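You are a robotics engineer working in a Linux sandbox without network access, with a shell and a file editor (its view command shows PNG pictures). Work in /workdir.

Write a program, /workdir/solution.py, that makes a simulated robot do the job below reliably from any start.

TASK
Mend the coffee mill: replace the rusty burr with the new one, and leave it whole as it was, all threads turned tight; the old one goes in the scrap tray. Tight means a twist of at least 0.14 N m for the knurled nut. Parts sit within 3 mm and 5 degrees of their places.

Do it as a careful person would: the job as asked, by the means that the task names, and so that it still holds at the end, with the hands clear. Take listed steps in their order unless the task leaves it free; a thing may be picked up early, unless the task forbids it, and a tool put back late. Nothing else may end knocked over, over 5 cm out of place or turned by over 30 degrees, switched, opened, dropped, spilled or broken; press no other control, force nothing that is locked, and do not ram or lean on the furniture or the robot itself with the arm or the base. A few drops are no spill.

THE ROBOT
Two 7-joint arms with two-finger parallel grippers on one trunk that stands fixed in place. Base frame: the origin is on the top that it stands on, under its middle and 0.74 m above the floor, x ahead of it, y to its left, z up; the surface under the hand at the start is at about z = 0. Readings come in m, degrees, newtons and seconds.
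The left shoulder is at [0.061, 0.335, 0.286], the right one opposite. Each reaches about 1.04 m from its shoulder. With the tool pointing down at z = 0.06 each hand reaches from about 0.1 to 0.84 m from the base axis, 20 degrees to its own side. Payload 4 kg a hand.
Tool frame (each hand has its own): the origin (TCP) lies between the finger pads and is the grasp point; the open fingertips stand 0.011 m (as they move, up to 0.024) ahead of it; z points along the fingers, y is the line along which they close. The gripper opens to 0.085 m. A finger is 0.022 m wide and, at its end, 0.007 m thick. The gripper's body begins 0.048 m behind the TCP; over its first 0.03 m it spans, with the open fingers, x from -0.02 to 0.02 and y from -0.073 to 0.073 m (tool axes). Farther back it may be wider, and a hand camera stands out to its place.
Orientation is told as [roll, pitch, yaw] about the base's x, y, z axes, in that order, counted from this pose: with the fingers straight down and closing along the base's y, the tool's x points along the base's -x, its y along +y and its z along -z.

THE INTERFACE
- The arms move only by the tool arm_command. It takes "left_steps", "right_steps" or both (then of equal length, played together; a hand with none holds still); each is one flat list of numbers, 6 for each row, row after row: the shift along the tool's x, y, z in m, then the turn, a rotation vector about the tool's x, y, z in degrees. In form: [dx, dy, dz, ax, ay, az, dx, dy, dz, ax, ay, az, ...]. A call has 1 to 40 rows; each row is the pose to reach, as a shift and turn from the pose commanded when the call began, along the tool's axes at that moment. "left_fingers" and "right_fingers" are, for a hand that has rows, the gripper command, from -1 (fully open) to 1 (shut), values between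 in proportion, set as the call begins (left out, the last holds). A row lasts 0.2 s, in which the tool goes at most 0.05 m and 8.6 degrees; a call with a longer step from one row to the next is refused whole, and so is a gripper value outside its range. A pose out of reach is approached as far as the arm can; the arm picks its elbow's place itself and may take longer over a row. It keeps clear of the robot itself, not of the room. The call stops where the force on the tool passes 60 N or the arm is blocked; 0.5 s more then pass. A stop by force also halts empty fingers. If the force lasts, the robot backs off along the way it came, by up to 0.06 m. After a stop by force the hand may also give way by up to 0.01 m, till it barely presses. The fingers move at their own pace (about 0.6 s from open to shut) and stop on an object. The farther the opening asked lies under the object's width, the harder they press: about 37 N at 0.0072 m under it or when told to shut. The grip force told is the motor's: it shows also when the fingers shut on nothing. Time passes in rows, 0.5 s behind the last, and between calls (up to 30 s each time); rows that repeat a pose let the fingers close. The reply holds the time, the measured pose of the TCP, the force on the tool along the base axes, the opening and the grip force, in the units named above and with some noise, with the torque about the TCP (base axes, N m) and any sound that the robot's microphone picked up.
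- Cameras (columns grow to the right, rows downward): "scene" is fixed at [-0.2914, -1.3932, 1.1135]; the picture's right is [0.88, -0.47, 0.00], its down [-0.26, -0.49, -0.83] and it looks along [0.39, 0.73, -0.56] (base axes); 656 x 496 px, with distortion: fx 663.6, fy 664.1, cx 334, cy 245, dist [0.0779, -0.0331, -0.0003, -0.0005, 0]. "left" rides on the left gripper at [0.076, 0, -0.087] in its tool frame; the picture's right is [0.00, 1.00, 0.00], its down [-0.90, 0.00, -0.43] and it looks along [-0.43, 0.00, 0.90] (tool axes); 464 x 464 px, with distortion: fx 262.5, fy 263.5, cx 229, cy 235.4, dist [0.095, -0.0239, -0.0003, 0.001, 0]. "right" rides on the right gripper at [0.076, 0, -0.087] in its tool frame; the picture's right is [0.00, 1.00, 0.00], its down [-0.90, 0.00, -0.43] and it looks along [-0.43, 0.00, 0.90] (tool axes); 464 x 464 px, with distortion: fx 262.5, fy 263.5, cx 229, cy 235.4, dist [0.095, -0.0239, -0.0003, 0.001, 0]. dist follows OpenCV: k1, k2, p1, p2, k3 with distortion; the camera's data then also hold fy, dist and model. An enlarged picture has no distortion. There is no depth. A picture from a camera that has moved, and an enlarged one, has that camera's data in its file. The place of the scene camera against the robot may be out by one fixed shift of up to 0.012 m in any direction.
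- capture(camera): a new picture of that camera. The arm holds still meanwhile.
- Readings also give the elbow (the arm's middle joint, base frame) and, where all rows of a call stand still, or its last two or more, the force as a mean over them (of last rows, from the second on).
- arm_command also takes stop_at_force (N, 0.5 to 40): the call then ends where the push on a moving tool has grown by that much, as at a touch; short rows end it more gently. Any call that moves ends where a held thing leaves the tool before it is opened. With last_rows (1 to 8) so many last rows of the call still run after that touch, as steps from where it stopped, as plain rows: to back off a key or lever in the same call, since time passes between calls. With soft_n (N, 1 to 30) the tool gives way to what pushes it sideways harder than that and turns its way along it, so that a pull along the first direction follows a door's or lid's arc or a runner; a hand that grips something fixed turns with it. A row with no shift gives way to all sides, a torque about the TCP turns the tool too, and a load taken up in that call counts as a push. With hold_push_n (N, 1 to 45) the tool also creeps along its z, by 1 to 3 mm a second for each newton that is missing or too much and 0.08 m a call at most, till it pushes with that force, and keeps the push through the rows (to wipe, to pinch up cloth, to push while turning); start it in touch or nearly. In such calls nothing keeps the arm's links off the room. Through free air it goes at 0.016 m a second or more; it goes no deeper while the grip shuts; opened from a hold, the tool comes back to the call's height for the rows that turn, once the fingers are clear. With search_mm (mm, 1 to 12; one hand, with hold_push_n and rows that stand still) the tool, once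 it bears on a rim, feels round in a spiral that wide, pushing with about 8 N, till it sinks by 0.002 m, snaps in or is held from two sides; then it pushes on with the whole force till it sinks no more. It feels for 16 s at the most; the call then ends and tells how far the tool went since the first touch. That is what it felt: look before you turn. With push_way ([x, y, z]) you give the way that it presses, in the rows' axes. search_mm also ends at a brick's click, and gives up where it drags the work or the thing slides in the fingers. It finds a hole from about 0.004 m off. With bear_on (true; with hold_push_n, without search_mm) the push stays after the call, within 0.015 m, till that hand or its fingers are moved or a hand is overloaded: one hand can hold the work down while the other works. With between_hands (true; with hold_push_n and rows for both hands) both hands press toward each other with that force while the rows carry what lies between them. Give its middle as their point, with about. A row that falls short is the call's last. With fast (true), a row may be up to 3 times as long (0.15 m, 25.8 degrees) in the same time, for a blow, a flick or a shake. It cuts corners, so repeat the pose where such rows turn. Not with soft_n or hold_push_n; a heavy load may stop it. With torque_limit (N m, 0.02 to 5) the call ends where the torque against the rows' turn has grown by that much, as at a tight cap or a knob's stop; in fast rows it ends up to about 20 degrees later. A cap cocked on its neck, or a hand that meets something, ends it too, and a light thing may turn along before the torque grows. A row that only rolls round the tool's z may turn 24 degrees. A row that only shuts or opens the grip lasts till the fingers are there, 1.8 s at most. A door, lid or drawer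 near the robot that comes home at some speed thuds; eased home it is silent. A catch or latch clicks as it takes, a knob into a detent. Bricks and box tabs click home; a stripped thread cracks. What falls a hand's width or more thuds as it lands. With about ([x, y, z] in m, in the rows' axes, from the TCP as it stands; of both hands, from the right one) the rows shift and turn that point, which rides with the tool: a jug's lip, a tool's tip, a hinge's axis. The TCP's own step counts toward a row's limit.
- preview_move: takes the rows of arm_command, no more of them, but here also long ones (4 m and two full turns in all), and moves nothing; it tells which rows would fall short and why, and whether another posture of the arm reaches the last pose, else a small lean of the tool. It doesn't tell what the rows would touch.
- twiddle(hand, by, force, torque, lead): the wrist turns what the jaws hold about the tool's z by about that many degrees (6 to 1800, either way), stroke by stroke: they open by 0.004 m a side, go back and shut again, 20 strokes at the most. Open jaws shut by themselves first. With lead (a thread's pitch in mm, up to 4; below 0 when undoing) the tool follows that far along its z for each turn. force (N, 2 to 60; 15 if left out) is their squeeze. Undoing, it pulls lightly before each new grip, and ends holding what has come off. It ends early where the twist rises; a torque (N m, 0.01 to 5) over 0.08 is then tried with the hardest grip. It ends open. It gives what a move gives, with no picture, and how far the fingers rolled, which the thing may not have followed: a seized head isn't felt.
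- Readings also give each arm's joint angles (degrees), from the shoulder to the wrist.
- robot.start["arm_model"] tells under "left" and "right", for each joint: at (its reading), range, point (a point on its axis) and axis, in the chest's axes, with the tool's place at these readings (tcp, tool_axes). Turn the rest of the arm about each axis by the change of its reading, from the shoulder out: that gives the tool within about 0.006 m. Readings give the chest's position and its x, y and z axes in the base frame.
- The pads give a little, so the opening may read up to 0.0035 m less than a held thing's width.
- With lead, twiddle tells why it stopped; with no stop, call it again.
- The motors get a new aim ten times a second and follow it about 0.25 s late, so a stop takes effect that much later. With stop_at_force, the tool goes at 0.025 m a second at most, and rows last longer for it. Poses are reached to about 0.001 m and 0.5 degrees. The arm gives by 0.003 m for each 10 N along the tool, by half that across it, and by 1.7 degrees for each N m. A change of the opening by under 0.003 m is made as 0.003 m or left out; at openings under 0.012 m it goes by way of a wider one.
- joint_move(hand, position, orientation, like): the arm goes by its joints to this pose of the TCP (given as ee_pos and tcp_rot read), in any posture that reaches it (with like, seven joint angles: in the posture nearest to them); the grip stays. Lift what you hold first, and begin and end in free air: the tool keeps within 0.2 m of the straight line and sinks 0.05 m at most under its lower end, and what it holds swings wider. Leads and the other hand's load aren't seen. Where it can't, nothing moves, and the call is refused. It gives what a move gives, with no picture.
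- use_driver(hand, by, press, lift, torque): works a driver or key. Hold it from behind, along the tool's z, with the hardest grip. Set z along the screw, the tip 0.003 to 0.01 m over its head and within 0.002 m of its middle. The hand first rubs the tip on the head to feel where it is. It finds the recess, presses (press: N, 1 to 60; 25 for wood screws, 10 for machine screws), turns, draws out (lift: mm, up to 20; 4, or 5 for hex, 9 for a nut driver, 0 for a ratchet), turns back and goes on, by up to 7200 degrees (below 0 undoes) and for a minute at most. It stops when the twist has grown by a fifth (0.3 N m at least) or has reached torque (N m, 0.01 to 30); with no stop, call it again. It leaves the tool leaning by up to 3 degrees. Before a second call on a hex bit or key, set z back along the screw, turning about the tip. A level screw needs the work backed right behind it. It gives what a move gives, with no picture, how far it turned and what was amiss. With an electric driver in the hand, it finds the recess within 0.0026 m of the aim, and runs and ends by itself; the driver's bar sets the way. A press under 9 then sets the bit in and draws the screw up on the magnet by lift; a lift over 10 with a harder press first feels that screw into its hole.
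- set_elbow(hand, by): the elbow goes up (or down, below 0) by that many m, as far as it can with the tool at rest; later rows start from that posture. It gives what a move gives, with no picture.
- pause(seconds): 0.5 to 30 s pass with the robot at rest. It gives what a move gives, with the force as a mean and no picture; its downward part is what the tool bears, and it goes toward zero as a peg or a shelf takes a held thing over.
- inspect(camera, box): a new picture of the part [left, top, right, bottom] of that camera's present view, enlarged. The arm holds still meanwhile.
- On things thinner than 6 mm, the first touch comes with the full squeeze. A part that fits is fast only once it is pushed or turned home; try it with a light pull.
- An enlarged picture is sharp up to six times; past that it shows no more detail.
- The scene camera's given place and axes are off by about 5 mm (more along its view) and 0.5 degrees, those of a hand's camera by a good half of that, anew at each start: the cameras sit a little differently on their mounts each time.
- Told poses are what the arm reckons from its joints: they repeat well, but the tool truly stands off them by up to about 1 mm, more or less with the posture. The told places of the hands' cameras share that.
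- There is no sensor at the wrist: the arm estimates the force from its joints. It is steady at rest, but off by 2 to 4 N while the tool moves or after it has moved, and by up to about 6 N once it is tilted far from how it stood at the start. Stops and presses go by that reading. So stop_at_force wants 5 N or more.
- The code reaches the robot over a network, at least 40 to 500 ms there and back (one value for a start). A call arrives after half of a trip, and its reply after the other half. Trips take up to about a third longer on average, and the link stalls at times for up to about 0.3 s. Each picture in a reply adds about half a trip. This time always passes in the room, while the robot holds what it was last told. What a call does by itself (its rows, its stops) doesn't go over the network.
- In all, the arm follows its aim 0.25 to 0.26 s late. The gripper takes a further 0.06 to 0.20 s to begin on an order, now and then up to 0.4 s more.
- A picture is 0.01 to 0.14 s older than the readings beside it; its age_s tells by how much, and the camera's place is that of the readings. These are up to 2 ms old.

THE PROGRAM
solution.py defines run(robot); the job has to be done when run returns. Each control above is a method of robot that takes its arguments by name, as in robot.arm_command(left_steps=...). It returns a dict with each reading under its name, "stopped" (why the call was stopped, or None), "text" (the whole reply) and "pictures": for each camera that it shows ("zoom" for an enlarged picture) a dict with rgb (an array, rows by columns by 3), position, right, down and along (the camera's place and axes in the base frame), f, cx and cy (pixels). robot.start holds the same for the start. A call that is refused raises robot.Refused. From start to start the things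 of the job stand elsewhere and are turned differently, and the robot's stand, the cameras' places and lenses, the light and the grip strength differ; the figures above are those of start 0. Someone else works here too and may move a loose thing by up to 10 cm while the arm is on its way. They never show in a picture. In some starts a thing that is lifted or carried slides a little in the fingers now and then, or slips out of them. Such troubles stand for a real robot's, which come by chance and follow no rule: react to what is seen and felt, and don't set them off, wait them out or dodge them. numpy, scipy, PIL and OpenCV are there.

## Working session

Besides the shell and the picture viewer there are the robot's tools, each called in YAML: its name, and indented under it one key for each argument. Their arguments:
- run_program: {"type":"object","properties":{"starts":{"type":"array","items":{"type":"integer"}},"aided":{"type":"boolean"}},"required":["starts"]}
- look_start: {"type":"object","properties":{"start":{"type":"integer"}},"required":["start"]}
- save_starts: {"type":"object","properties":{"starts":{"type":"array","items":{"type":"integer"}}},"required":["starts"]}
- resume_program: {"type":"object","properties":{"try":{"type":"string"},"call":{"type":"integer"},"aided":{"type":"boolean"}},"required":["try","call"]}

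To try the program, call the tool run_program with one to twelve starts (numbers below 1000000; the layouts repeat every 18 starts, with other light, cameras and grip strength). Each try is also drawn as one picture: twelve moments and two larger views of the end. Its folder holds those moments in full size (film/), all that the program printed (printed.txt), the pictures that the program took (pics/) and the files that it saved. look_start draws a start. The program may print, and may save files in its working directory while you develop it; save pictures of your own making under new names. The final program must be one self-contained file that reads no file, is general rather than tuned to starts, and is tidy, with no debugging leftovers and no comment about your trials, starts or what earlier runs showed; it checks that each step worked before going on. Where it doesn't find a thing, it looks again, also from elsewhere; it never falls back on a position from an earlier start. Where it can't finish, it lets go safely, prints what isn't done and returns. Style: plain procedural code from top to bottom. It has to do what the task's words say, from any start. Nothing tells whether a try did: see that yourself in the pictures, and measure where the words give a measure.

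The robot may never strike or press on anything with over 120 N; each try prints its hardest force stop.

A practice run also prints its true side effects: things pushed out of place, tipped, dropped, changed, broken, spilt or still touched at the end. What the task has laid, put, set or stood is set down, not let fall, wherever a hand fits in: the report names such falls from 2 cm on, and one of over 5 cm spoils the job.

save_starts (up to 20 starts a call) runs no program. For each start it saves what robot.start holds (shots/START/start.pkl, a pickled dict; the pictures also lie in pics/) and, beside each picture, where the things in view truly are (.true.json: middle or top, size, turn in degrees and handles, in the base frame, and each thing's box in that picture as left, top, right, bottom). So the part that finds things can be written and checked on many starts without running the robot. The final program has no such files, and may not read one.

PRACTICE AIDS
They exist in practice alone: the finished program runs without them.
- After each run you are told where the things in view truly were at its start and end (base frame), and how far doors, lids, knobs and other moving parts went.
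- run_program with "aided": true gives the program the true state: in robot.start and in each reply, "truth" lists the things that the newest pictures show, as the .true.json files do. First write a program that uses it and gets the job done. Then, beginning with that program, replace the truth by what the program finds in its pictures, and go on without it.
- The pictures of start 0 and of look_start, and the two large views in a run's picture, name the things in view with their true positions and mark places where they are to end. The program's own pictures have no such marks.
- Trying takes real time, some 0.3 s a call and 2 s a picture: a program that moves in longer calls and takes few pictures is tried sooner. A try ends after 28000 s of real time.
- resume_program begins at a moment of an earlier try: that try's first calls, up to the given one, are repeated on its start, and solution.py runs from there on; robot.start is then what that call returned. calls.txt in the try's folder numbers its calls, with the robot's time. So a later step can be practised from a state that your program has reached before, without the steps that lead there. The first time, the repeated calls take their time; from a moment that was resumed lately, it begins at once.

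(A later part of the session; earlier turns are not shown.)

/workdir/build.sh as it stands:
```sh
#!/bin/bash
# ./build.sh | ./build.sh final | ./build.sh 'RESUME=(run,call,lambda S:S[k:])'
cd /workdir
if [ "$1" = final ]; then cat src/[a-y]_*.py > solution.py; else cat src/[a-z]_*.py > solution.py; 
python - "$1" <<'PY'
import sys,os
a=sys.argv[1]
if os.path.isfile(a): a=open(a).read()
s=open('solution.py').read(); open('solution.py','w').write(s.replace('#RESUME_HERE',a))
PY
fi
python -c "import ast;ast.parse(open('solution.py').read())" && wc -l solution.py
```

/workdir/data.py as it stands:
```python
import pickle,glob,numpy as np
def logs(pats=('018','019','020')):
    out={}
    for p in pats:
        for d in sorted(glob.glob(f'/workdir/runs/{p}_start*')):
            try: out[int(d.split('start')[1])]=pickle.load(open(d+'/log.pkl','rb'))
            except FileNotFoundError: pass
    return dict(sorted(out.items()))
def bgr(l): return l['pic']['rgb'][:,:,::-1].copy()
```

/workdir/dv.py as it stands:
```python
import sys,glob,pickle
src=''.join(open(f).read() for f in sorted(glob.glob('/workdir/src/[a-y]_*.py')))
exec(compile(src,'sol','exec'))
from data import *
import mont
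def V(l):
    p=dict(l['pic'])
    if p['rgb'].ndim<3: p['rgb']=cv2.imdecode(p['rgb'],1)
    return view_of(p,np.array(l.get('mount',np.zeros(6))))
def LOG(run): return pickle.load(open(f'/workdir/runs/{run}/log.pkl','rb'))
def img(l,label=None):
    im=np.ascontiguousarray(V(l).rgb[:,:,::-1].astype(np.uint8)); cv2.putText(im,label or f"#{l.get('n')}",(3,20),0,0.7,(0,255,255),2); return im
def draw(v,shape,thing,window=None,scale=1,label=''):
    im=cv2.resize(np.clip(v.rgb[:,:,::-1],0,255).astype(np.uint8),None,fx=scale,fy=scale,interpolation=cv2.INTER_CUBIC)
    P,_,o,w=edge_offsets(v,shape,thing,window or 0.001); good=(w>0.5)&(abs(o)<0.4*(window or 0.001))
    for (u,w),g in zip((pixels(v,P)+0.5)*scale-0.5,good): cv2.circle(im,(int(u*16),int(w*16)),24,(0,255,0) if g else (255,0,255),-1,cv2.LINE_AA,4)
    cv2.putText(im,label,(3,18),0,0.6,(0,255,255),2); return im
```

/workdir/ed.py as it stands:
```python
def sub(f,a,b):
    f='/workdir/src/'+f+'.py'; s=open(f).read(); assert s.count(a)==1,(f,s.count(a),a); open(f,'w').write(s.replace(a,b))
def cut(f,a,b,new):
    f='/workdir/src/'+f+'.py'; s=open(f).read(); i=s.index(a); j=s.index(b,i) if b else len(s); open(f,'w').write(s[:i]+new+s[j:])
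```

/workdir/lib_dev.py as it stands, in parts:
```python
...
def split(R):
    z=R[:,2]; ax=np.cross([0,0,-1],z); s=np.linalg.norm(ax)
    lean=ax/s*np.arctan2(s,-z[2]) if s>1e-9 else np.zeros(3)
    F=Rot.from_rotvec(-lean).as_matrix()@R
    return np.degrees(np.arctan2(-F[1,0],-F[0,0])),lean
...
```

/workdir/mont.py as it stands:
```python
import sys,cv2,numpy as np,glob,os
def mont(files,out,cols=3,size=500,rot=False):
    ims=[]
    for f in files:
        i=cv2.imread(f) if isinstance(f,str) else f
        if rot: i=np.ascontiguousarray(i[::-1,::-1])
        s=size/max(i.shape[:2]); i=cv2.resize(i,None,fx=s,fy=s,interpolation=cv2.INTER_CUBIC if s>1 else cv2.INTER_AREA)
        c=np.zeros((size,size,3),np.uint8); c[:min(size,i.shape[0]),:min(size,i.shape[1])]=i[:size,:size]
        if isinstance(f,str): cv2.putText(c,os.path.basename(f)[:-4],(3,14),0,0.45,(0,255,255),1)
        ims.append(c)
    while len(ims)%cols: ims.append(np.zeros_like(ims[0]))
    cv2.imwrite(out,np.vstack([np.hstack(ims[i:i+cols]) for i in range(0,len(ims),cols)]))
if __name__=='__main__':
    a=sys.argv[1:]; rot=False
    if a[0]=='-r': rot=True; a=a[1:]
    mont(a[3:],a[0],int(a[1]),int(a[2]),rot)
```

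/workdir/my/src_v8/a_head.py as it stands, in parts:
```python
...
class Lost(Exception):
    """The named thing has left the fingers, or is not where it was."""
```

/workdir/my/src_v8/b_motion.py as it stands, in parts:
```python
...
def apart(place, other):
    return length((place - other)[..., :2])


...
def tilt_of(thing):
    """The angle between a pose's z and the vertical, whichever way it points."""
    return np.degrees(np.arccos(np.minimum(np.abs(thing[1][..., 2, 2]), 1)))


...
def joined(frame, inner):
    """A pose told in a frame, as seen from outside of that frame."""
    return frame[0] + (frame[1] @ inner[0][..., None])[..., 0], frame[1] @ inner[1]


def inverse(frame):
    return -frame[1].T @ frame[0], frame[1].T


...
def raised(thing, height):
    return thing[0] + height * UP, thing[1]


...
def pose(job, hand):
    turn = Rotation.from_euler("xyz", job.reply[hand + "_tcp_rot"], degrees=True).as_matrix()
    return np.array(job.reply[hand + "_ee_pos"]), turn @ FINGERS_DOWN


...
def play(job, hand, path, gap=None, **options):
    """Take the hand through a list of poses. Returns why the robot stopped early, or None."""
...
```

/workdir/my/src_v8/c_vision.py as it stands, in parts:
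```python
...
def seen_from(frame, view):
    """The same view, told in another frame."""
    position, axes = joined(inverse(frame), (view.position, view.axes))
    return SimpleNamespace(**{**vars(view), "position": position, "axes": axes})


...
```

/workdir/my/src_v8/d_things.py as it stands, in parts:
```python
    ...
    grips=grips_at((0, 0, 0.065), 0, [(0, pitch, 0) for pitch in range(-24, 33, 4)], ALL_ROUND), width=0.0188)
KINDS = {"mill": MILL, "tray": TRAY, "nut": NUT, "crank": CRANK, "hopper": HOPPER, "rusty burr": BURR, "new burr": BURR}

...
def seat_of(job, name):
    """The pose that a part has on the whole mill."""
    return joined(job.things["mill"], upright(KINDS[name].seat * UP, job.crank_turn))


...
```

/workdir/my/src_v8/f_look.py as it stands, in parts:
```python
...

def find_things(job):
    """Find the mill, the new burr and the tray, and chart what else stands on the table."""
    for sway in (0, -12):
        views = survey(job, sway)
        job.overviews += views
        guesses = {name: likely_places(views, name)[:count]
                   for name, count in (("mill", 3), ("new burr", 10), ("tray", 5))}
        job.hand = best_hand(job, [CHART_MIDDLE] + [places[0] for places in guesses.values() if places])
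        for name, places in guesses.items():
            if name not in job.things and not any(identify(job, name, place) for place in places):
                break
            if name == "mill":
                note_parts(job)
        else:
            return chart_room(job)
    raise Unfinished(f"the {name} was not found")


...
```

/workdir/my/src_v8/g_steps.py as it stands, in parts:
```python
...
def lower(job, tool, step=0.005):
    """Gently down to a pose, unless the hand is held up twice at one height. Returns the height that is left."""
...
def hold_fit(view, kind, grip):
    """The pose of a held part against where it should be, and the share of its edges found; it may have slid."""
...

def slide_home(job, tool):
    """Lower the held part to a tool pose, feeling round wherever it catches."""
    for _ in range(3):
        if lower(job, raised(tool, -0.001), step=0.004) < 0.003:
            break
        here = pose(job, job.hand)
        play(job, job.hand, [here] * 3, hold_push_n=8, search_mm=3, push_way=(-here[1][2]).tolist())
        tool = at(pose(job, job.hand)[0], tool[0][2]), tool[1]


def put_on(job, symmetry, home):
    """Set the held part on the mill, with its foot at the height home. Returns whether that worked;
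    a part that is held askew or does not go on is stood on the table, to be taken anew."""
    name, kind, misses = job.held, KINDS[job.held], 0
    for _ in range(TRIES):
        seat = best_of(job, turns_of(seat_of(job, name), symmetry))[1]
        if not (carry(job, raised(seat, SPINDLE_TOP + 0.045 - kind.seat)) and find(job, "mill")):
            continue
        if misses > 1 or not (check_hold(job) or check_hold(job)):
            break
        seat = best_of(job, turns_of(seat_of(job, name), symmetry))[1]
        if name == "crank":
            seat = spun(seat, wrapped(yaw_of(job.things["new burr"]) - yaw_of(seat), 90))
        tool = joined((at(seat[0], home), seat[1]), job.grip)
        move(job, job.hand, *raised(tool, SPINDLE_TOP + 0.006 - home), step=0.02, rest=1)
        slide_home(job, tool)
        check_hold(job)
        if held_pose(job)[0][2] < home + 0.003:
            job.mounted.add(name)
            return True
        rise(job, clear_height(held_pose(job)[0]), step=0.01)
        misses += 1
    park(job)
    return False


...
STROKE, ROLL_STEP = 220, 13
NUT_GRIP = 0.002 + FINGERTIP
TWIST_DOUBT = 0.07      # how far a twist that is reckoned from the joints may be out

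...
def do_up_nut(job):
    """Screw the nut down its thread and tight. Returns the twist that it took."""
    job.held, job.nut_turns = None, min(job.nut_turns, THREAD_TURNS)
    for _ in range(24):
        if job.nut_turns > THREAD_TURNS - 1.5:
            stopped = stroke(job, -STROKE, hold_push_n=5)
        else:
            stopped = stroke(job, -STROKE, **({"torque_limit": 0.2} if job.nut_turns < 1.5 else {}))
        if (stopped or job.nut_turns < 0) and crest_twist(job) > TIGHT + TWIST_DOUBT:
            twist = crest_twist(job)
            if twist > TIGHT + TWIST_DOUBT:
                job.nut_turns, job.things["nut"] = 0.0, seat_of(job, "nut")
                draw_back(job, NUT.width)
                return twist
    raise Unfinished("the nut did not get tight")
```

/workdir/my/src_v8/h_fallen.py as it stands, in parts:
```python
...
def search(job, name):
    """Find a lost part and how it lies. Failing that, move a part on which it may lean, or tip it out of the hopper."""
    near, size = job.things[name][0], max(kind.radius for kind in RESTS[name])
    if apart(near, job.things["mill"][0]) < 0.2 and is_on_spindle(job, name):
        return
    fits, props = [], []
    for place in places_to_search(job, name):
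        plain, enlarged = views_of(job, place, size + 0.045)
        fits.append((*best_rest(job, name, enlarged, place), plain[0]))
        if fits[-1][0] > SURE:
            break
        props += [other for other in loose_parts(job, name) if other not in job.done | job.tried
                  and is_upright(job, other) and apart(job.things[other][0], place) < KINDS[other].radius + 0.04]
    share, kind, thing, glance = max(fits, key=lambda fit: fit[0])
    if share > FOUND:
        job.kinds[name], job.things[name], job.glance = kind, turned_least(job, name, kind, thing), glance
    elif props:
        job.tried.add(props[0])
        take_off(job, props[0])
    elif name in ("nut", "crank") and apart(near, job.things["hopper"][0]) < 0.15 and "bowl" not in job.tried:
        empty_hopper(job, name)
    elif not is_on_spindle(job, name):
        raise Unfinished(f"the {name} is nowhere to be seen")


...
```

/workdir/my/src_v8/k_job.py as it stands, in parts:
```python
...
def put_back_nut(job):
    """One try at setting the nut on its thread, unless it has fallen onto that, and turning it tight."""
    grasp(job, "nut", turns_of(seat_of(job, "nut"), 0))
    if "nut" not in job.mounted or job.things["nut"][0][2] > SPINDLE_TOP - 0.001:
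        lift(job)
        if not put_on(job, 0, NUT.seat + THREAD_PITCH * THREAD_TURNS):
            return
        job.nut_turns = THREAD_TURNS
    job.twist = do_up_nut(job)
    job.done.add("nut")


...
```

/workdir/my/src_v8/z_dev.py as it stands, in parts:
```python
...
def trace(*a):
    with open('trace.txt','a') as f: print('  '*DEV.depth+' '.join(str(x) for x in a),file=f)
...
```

resume_program:
  try: "064_start74"
  call: 308
  aided: true

```text
start 74: the program ran to its end; ended at 511 s after 2 calls; force stops 0; side effects: handmill is still touched; handmill nut is still touched; picture: runs/066_start74/film.png
truly, at the start (base frame, m): coffee mill middle [0.145, 0.098, 0.103], turned -79.0 degrees; grounds drawer middle [0.127, 0.095, 0.044], turned -79.0 degrees; new burr middle [0.312, 0.032, 0.041], turned 2.0 degrees; copper hopper middle [0.145, 0.098, 0.144], turned -79.0 degrees; mill crank middle [0.154, 0.055, 0.201], turned -79.0 degrees; knurled nut middle [0.145, 0.098, 0.205], turned -79.0 degrees; rusty burr middle [0.145, 0.098, 0.154], turned -79.0 degrees; handmill scrap top [0.79, -0.03, 0.004], turned -10.0 degrees; leaflet middle [0.491, -0.152, 0.133], turned -96.0 degrees
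truly, at the end (base frame, m): coffee mill middle [0.145, 0.098, 0.103], turned -79.0 degrees; grounds drawer middle [0.127, 0.095, 0.044], turned -79.0 degrees; new burr middle [0.145, 0.098, 0.154], turned 13.0 degrees; copper hopper middle [0.146, 0.098, 0.144], turned -77.0 degrees; mill crank middle [0.155, 0.055, 0.199], turned -77.0 degrees; knurled nut middle [0.149, 0.107, 0.213], turned -178.0 degrees; stoneware weight middle [0.345, 0.353, 0.013], turned -90.0 degrees; screw lid middle [0.255, 0.425, 0.022], turned -90.0 degrees; leaflet middle [0.491, -0.152, 0.133], turned -96.0 degrees
{'t': 509.9, 'right_ee_pos': [0.1492, 0.1042, 0.2251], 'right_tcp_rot': [-1.0, -0.5, 148.6], 'right_contact_force': [3.8, 9.4, 2.7], 'right_wrist_torque': [0.1, -0.19, 0.13], 'right_opening': 0.022, 'right_finger_force': 43.7, 'stopped': None}
t: 509.9
left_ee_pos: [0.1697, 0.7411, 0.4799]
left_tcp_rot: [0.0, 20.2, -104.8]
left_contact_force: [0.7, -1.3, -1.6]
left_wrist_torque: [0.37, 0.18, 0.24]
left_opening: 0.0852
left_finger_force: 0.1
left_joint angles: [-64.3, 1.2, 11.4, 77.1, -0.4, 81.5, 0.5]
left_elbow: [0.0589, 0.3411, 0.706]
right_ee_pos: [0.1492, 0.1042, 0.2251]
right_tcp_rot: [-1.0, -0.5, 148.6]
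right_contact_force: [3.8, 9.4, 2.7]
right_wrist_torque: [0.1, -0.19, 0.13]
right_opening: 0.022
right_finger_force: 43.7
right_joint angles: [78.4, 21.9, 0.4, 94.9, -0.4, 62.1, -109.2]
right_elbow: [0.097, -0.1769, 0.6761]
right joints allow a turn about the tool's z of: [100.0, -350.0]
chest position: [0.0001, -0.0001, 0.2858]
chest axes: [[1.0, 0.0, 0.0], [0.0, 1.0, 0.0], [0.0, 0.0, 1.0]]
head pan, tilt: [3.0, 57.6]
{'t': 511.1, 'right_ee_pos': [0.1492, 0.1043, 0.225], 'right_tcp_rot': [-1.0, -0.6, 148.6], 'right_contact_force': [3.4, 9.4, 2.8], 'right_wrist_torque': [0.12, -0.23, 0.12], 'right_opening': 0.0216, 'right_finger_force': 43.7, 'stopped': None}
{'name': 'coffee mill', 'centre': [0.145, 0.098, 0.103], 'yaw': -79.0, 'tilt': 0, 'foot_top_z': [0.0, 0.206]}
{'name': 'mill crank', 'centre': [0.155, 0.055, 0.199], 'yaw': -77.0, 'tilt': 5, 'foot_top_z': [0.176, 0.223]}
{'name': 'knurled nut', 'centre': [0.149, 0.107, 0.213], 'yaw': -178.0, 'tilt': 71, 'foot_top_z': [0.193, 0.233]}
```

```bash
cd /workdir && cat > solution.py <<'E'
def run(robot):
    def show(r):
        print({k:r[k] for k in ('t','right_ee_pos','right_tcp_rot','right_contact_force','right_opening','stopped') if k in r})
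        print([k for k in r if not k.startswith(('left','right'))])
        print([l for l in r['text'].split('\n') if not l.startswith(('left_','right_','chest','head','t:','right joints'))])
        for t in robot.capture(camera='right').get('truth',[]):
            if t['name'] in('knurled nut','coffee mill'): print('  ',{k:t[k] for k in t if k in('name','centre','foot_top_z','tilt','yaw')})
    for _ in range(3):
        show(robot.arm_command(right_steps=[0.0]*18,hold_push_n=8,search_mm=3,push_way=[0,0,1]))
E
```

```text
(no output)
```

resume_program:
  try: "064_start74"
  call: 295
  aided: true

```text
start 74: the program ran to its end; ended at 517 s after 6 calls; force stops 0; side effects: handmill nut is still touched; picture: runs/067_start74/film.png
truly, at the start (base frame, m): coffee mill middle [0.145, 0.098, 0.103], turned -79.0 degrees; grounds drawer middle [0.127, 0.095, 0.044], turned -79.0 degrees; new burr middle [0.312, 0.032, 0.041], turned 2.0 degrees; copper hopper middle [0.145, 0.098, 0.144], turned -79.0 degrees; mill crank middle [0.154, 0.055, 0.201], turned -79.0 degrees; knurled nut middle [0.145, 0.098, 0.205], turned -79.0 degrees; rusty burr middle [0.145, 0.098, 0.154], turned -79.0 degrees; handmill scrap top [0.79, -0.03, 0.004], turned -10.0 degrees; leaflet middle [0.491, -0.152, 0.133], turned -96.0 degrees
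truly, at the end (base frame, m): coffee mill middle [0.145, 0.098, 0.103], turned -79.0 degrees; grounds drawer middle [0.127, 0.095, 0.044], turned -79.0 degrees; new burr middle [0.145, 0.098, 0.154], turned 14.0 degrees; copper hopper middle [0.146, 0.099, 0.144], turned -77.0 degrees; mill crank middle [0.156, 0.056, 0.2], turned -76.0 degrees; knurled nut middle [0.145, 0.098, 0.211], turned 154.0 degrees; stoneware weight middle [0.345, 0.353, 0.013], turned -90.0 degrees; screw lid middle [0.255, 0.425, 0.022], turned -90.0 degrees; leaflet middle [0.491, -0.152, 0.133], turned -96.0 degrees
{'t': 482.2, 'right_ee_pos': [0.145, 0.0986, 0.2273], 'right_tcp_rot': [0.3, 2.2, -107.2], 'right_contact_force': [0.4, 3.3, 0.9], 'right_opening': 0.028, 'stopped': 'stopped in row 3 (right hand): it sank and bears again, or is held from two sides; the commanded pose is now the measured one'}
['stopped', 'text', 't', 'the right tool went since the first touch', 'chest position', 'chest axes', 'head pan, tilt', 'stopped in row 3 (right hand)', 'truth', 'pictures']
['the right tool went since the first touch: [-0.0011, -0.0017, -0.0048]', 'stopped in row 3 (right hand): it sank and bears again, or is held from two sides; the commanded pose is now the measured one']
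   {'name': 'coffee mill', 'centre': [0.145, 0.098, 0.103], 'yaw': -79.0, 'tilt': 0, 'foot_top_z': [0.0, 0.206]}
   {'name': 'knurled nut', 'centre': [0.145, 0.098, 0.211], 'yaw': 159.0, 'tilt': 0, 'foot_top_z': [0.202, 0.22]}
{'t': 499.5, 'right_ee_pos': [0.1452, 0.0987, 0.2268], 'right_tcp_rot': [-0.1, 1.8, -107.5], 'right_contact_force': [1.9, 5.1, 6.2], 'right_opening': 0.0276, 'stopped': None}
['stopped', 'text', 't', 'the right tool went since the first touch', 'chest position', 'chest axes', 'head pan, tilt', 'truth', 'pictures']
['the right tool went since the first touch: [0.0002, 0.0001, -0.0005]']
   {'name': 'coffee mill', 'centre': [0.145, 0.098, 0.103], 'yaw': -79.0, 'tilt': 0, 'foot_top_z': [0.0, 0.206]}
   {'name': 'knurled nut', 'centre': [0.145, 0.098, 0.211], 'yaw': 157.0, 'tilt': 0, 'foot_top_z': [0.202, 0.22]}
{'t': 516.5, 'right_ee_pos': [0.1455, 0.099, 0.2264], 'right_tcp_rot': [-0.3, 1.1, -107.7], 'right_contact_force': [-1.9, 2.5, 6.9], 'right_opening': 0.0276, 'stopped': None}
['stopped', 'text', 't', 'the right tool went since the first touch', 'chest position', 'chest axes', 'head pan, tilt', 'truth', 'pictures']
['the right tool went since the first touch: [0.0002, 0.0003, -0.0006]']
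   {'name': 'coffee mill', 'centre': [0.145, 0.098, 0.103], 'yaw': -79.0, 'tilt': 0, 'foot_top_z': [0.0, 0.206]}
   {'name': 'knurled nut', 'centre': [0.145, 0.098, 0.211], 'yaw': 154.0, 'tilt': 0, 'foot_top_z': [0.202, 0.22]}
```

```bash
cd /workdir && ./build.sh 'UNTIL=lambda job: job.kinds["nut"] is LOST or "nut" in job.done'
```

```text
1879 solution.py
```

run_program:
  starts: [74]
  aided: true

```text
start 74: the program ran to its end; ended at 627 s after 372 calls; force stops 0; side effects: none; picture: runs/068_start74/film.png
truly, at the start (base frame, m): coffee mill middle [0.145, 0.098, 0.103], turned -79.0 degrees; grounds drawer middle [0.127, 0.095, 0.044], turned -79.0 degrees; new burr middle [0.312, 0.032, 0.041], turned 2.0 degrees; copper hopper middle [0.145, 0.098, 0.144], turned -79.0 degrees; mill crank middle [0.154, 0.055, 0.201], turned -79.0 degrees; knurled nut middle [0.145, 0.098, 0.205], turned -79.0 degrees; rusty burr middle [0.145, 0.098, 0.154], turned -79.0 degrees; handmill scrap top [0.79, -0.03, 0.004], turned -10.0 degrees; leaflet middle [0.491, -0.152, 0.133], turned -96.0 degrees
truly, at the end (base frame, m): coffee mill middle [0.145, 0.098, 0.103], turned -79.0 degrees; grounds drawer middle [0.128, 0.095, 0.044], turned -79.0 degrees; new burr middle [0.145, 0.099, 0.154], turned -167.0 degrees; copper hopper middle [0.146, 0.099, 0.144], turned -78.0 degrees; mill crank middle [0.154, 0.056, 0.201], turned -78.0 degrees; knurled nut middle [0.145, 0.098, 0.205], turned 166.0 degrees; stoneware weight middle [0.345, 0.353, 0.013], turned -90.0 degrees; screw lid middle [0.255, 0.425, 0.022], turned -90.0 degrees
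```

```bash
cd /workdir && grep -A14 "> put_on \[0 " runs/068_start74/trace.txt | grep "hold\|lower\|closer" | sed 's/  */ /g' | cut -c1-150; cat > t30.py <<'E'
from dv import *
import re
rows=[]
for d in sorted(glob.glob('runs/0[45][0-9]_start*/log.pkl')+glob.glob('runs/068*/log.pkl')):
    run=d.split('/')[1]
    try: L=LOG(run)
    except Exception: continue
    for l in L:
        if l['tag'] and l['tag'][0]=='check_hold' and l['held']=='nut' and l['call']=='inspect' and l['opening']>0.02:
            exp=joined(l['pose'],inverse(l['grip']))
            v=seen_from(exp,V(l)); th,sh=hold_fit(v,NUT,l['grip'])
            t=l['truth'].get('knurled nut'); tz=t['foot_top_z'][0]-exp[0][2] if t else np.nan
            rows.append((run,l['n'],th[0]*1e3,float(tilt_of(th)),sh,tz*1e3))
pickle.dump(rows,open('my/nut_holds.pkl','wb'))
P=np.array([r[2] for r in rows]); print(len(rows),'z pct',np.percentile(P[:,2],[0,1,5,25,50,75,95,99,100]).round(1))
for r in rows:
    if np.linalg.norm(r[2])>2.0 or r[3]>4 or r[4]<0.5: print(r[0],r[1],r[2].round(1),round(r[3],1),round(r[4],2),'true dz',round(r[5],1))
E
python t30.py
```

```text
 . closer_look [right mill P(146.2,98.9,0.0 y11.5 t0.0)] -> [P(146.2,98.8,0.0 y11.6 t0.0) 0.6759] | true 145,98 z[0.0, 0.206] y-79.0 t0
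 hold [P(0.5,-1.2,-0.9 y-0.0 t1.2) 0.9335]
 . check_hold [] -> True | true 146,98 z[0.252, 0.27] y159.0 t0
 . lower [T(146.2,98.8,227.2 y-107 l0.0)] -> 0.0000 t=463.0 r T(145.6,99.6,227.2 y-107 l0.1) F[-1.8, 2.1, 1.2] o0.028 g43.7 el0.68 
 hold [P(0.6,-1.2,-0.5 y-0.0 t1.4) 0.9427]
 . check_hold [] -> True | true 145,98 z[0.202, 0.22] y159.0 t0
306 z pct [-6.4 -5.7 -2.2 -1.2 -0.7 -0.2  0.3  0.7  2.4]
040_start18 27 [-1.7  0.3 -1.2] 0.9 0.84 true dz -1.0
040_start18 146 [ 0.1 -2.  -1.5] 0.6 0.91 true dz -0.4
040_start19 26 [-2.5  2.  -0.2] 0.9 0.85 true dz -0.3
040_start19 92 [-0.8 -0.  -1.9] 0.8 0.86 true dz -1.5
040_start20 26 [-1.   1.1 -1.4] 1.0 0.87 true dz -1.5
040_start20 27 [-1.4  1.  -1.4] 0.9 0.87 true dz -2.1
040_start21 124 [-1.3  0.4 -1.9] 1.1 0.84 true dz -0.8
040_start26 76 [ 1.4  2.1 -0.6] 1.3 0.8 true dz -0.4
040_start30 39 [-0.2  1.8 -1.5] 1.4 0.94 true dz -0.0
040_start30 152 [-0.6 -0.8 -4.3] 1.4 0.89 true dz -3.6
042_start22 26 [-1.7 -0.5 -1.4] 1.0 0.86 true dz -1.3
042_start22 27 [-2.1 -0.  -1.1] 1.1 0.86 true dz -1.1
042_start28 26 [-0.5  1.9 -1.7] 1.0 0.92 true dz -0.9
042_start29 26 [-0.9 -2.1 -1. ] 1.4 0.84 true dz -0.4
042_start29 27 [-1.6 -2.4 -0.3] 1.0 0.84 true dz -0.2
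042_start34 27 [-0.6  0.4 -1.9] 0.9 0.95 true dz -1.3
049_start36 26 [ 0.1  0.9 -1.8] 1.2 0.86 true dz -0.7
049_start37 168 [ 0.3 -0.3 -2.1] 1.1 0.86 true dz -1.7
049_start39 26 [ 0.3  1.1 -2. ] 1.5 0.88 true dz -1.0
049_start39 27 [ 0.4  1.5 -2.3] 1.4 0.93 true dz -1.3
049_start42 26 [-1.   1.3 -1.4] 1.0 0.87 true dz -1.7
049_start42 27 [-1.1  1.1 -1.3] 1.0 0.88 true dz -0.9
049_start42 28 [-1.6  0.3 -1.4] 0.9 0.86 true dz -1.4
049_start43 28 [-0.4 -0.1 -2.2] 1.1 0.86 true dz -0.8
049_start45 26 [-1.  -0.3 -1.9] 1.3 0.85 true dz -1.9
049_start45 27 [-1.9 -0.2 -1.4] 1.0 0.84 true dz -1.5
049_start45 28 [ 0.1  0.8 -1.9] 1.2 0.89 true dz -0.9
049_start46 26 [ 0.5  2.5 -0.3] 0.5 0.84 true dz -0.4
049_start47 26 [-1.3 -1.4 -1.5] 1.0 0.85 true dz -1.5
049_start47 27 [-1.3 -1.5 -1.5] 1.0 0.84 true dz -1.0
049_start47 99 [ 0.9  0.1 -1.8] 1.1 0.87 true dz -0.7
051_start48 153 [ 1.2  1.6 -0.4] 1.1 0.89 true dz nan
051_start49 26 [-1.7  1.  -1.1] 1.1 0.92 true dz nan
051_start49 99 [-1.5  1.5 -0.7] 1.2 0.89 true dz nan
051_start51 26 [ 2.   0.3 -2. ] 1.3 0.83 true dz nan
051_start52 27 [ 1.2  1.5 -0.9] 0.9 0.84 true dz nan
051_start52 120 [ 0.1  0.9 -3. ] 0.8 0.84 true dz nan
051_start54 26 [-1.4  1.1 -1.3] 1.1 0.91 true dz nan
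051_start54 27 [-1.3  1.1 -1.7] 0.8 0.89 true dz nan
051_start55 131 [ 0.9  1.4 -1.3] 1.1 0.91 true dz nan
051_start56 28 [ 0.8  0.7 -1.7] 0.9 0.88 true dz nan
051_start57 217 [ 0.8 -0.1 -0.8] 0.3 0.36 true dz nan
051_start57 218 [ 0.1 -1.4 -2.5] 0.1 0.35 true dz nan
051_start57 588 [ 1.5  0.7 -1.1] 1.0 0.87 true dz nan
051_start58 27 [-1.6 -0.8 -1.6] 1.0 0.89 true dz nan
051_start59 30 [-0.3  0.7 -2. ] 1.0 0.9 true dz nan
055_start57 99 [ 0.6 -0.3 -0.6] 0.3 0.34 true dz -0.0
055_start57 100 [ 0.8  0.2 -0.4] 0.3 0.35 true dz -0.0
058_start60 27 [-0.7  1.5 -1.5] 1.4 0.83 true dz -0.7
058_start65 99 [-0.6  0.3 -2. ] 1.1 0.87 true dz -1.5
058_start65 101 [-1.2  0.6 -4.3] 0.4 0.89 true dz -4.0
058_start65 138 [-0.7  0.7 -6.3] 0.2 0.89 true dz -6.1
058_start65 191 [-0.1  0.3 -5.8] 0.5 0.85 true dz -5.2
058_start65 209 [-0.2  0.5 -6.4] 0.2 0.88 true dz -6.2
058_start65 232 [-0.3  0.5 -3.4] 0.2 0.87 true dz -3.0
058_start65 259 [-0.3  0.4 -3.1] 0.2 0.9 true dz -2.8
058_start65 287 [-0.7  0.6 -3.4] 0.2 0.91 true dz -3.2
058_start65 314 [-0.7  0.6 -2.6] 0.5 0.89 true dz -2.6
058_start68 28 [-1.1  1.7 -1.2] 1.1 0.82 true dz -1.1
058_start68 29 [-0.3  2.  -1.7] 1.5 0.89 true dz -1.3
058_start69 28 [-2.3  0.2 -6.2] 1.2 0.73 true dz -6.1
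058_start69 29 [ 4.6  1.6 -2.3] 0.6 0.33 true dz 5.3
058_start69 30 [2.1 1.  2.4] 1.6 0.74 true dz 4.8
058_start69 58 [ 0.6 -1.1 -2.4] 1.5 0.89 true dz -1.7
068_start74 28 [ 1.7  0.2 -1.2] 0.5 0.85 true dz -0.6
```

```bash
cd /workdir && python - <<'E'
from ed import *
cut('g_steps','def slide_home','def put_on','''def feel_round(job):
    """Press the held part down and move it in a small spiral, so that it sinks in if it stands on a rim."""
    here = pose(job, job.hand)
    play(job, job.hand, [here] * 3, hold_push_n=8, search_mm=3, push_way=(-here[1][2]).tolist())


def slide_home(job, tool):
    """Lower the held part to a tool pose, feeling round wherever it catches. The nut goes on by too little
    to tell that from a slide in the fingers, so it is felt round if the hand ends at all high."""
    for _ in range(3):
        if lower(job, raised(tool, -0.001), step=0.004) < 0.003:
            break
        feel_round(job)
        tool = at(pose(job, job.hand)[0], tool[0][2]), tool[1]
    if job.held == "nut" and pose(job, job.hand)[0][2] > THREAD_TOP + NUT_GRIP + 0.0005:
        feel_round(job)


''')
sub('d_things','''KINDS = {"mill": MILL,''','''THREAD_TOP, NUT_GRIP = NUT.seat + THREAD_PITCH * THREAD_TURNS, 0.002 + FINGERTIP
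KINDS = {"mill": MILL,''')
sub('g_steps','NUT_GRIP = 0.002 + FINGERTIP\n','')
sub('k_job','if not put_on(job, 0, NUT.seat + THREAD_PITCH * THREAD_TURNS):','if not put_on(job, 0, THREAD_TOP):')
sub('g_steps','''    job.held, job.nut_turns = None, min(job.nut_turns, THREAD_TURNS)
''','''    job.held, job.things["nut"], job.nut_turns = None, seat_of(job, "nut"), min(job.nut_turns, THREAD_TURNS)
''')
sub('g_steps','''                job.nut_turns, job.things["nut"] = 0.0, seat_of(job, "nut")
''','''                job.nut_turns = 0.0
''')
sub('h_fallen','apart(near, job.things["hopper"][0]) < 0.15 and','apart(near, job.things["hopper"][0]) < 0.25 and')
E
grep STATE runs/068_start74/trace.txt; cat > my/exp8.py <<'E'
def gone(job):
    job.things['nut']=seat_of(job,'nut'); job.nut_turns=4.4; raise Lost('nut')
import re
N=[int(x.split()[1]) for x in open('/workdir/runs/068_start74/trace.txt') if x.startswith('STATE') and 'put_back_nut' in x][0]
RESUME=("runs/068_start74",N,gone)
E
./build.sh my/exp8.py
```

```text
STATE 0 ('find_things', ())
STATE 39 ('take_off', ('nut',))
STATE 107 ('take_off', ('crank',))
STATE 128 ('take_off', ('hopper',))
STATE 153 ('scrap_rusty_burr', ())
STATE 175 ('put_back', ('new burr',))
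STATE 209 ('put_back', ('hopper',))
STATE 232 ('put_back', ('crank',))
STATE 262 ('put_back_nut', ())
STATE 372 ('check_mill', ())
1892 solution.py
```

resume_program:
  try: "064_start74"
  call: 311
  aided: true

```text
start 74: the program ran to its end; ended at 1263 s after 386 calls; force stops 0; side effects: none; picture: runs/069_start74/film.png
truly, at the start (base frame, m): coffee mill middle [0.145, 0.098, 0.103], turned -79.0 degrees; grounds drawer middle [0.127, 0.095, 0.044], turned -79.0 degrees; new burr middle [0.312, 0.032, 0.041], turned 2.0 degrees; copper hopper middle [0.145, 0.098, 0.144], turned -79.0 degrees; mill crank middle [0.154, 0.055, 0.201], turned -79.0 degrees; knurled nut middle [0.145, 0.098, 0.205], turned -79.0 degrees; rusty burr middle [0.145, 0.098, 0.154], turned -79.0 degrees; handmill scrap top [0.79, -0.03, 0.004], turned -10.0 degrees; leaflet middle [0.491, -0.152, 0.133], turned -96.0 degrees
truly, at the end (base frame, m): coffee mill middle [0.145, 0.098, 0.103], turned -79.0 degrees; grounds drawer middle [0.128, 0.095, 0.044], turned -79.0 degrees; new burr middle [0.145, 0.099, 0.154], turned 13.0 degrees; copper hopper middle [0.146, 0.099, 0.144], turned -78.0 degrees; mill crank middle [0.154, 0.056, 0.201], turned -79.0 degrees; knurled nut middle [0.145, 0.098, 0.205], turned -132.0 degrees
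The nut is not in the fingers; looking for it.
  from [146  99 196] call 263
  from [290 210 120] call 445
  search nut lost [290 210   0]  | true 304,186 z[0.0, 0.018] y-130.0 t0
  search nut up [305 186   0]  | true 304,186 z[0.0, 0.018] y-130.0 t0
The mill is mended; its nut took a twist of 0.68 N m.
```

```bash
cd /workdir && rm -rf my/src_v9 && cp -r src my/src_v9 && ./build.sh && grep -n "^INJECT\|^RESUME\|^UNTIL" solution.py
```

```text
1887 solution.py
1748:INJECT=0; SEED=0
1860:RESUME=None; UNTIL=None; ORIG=None
```

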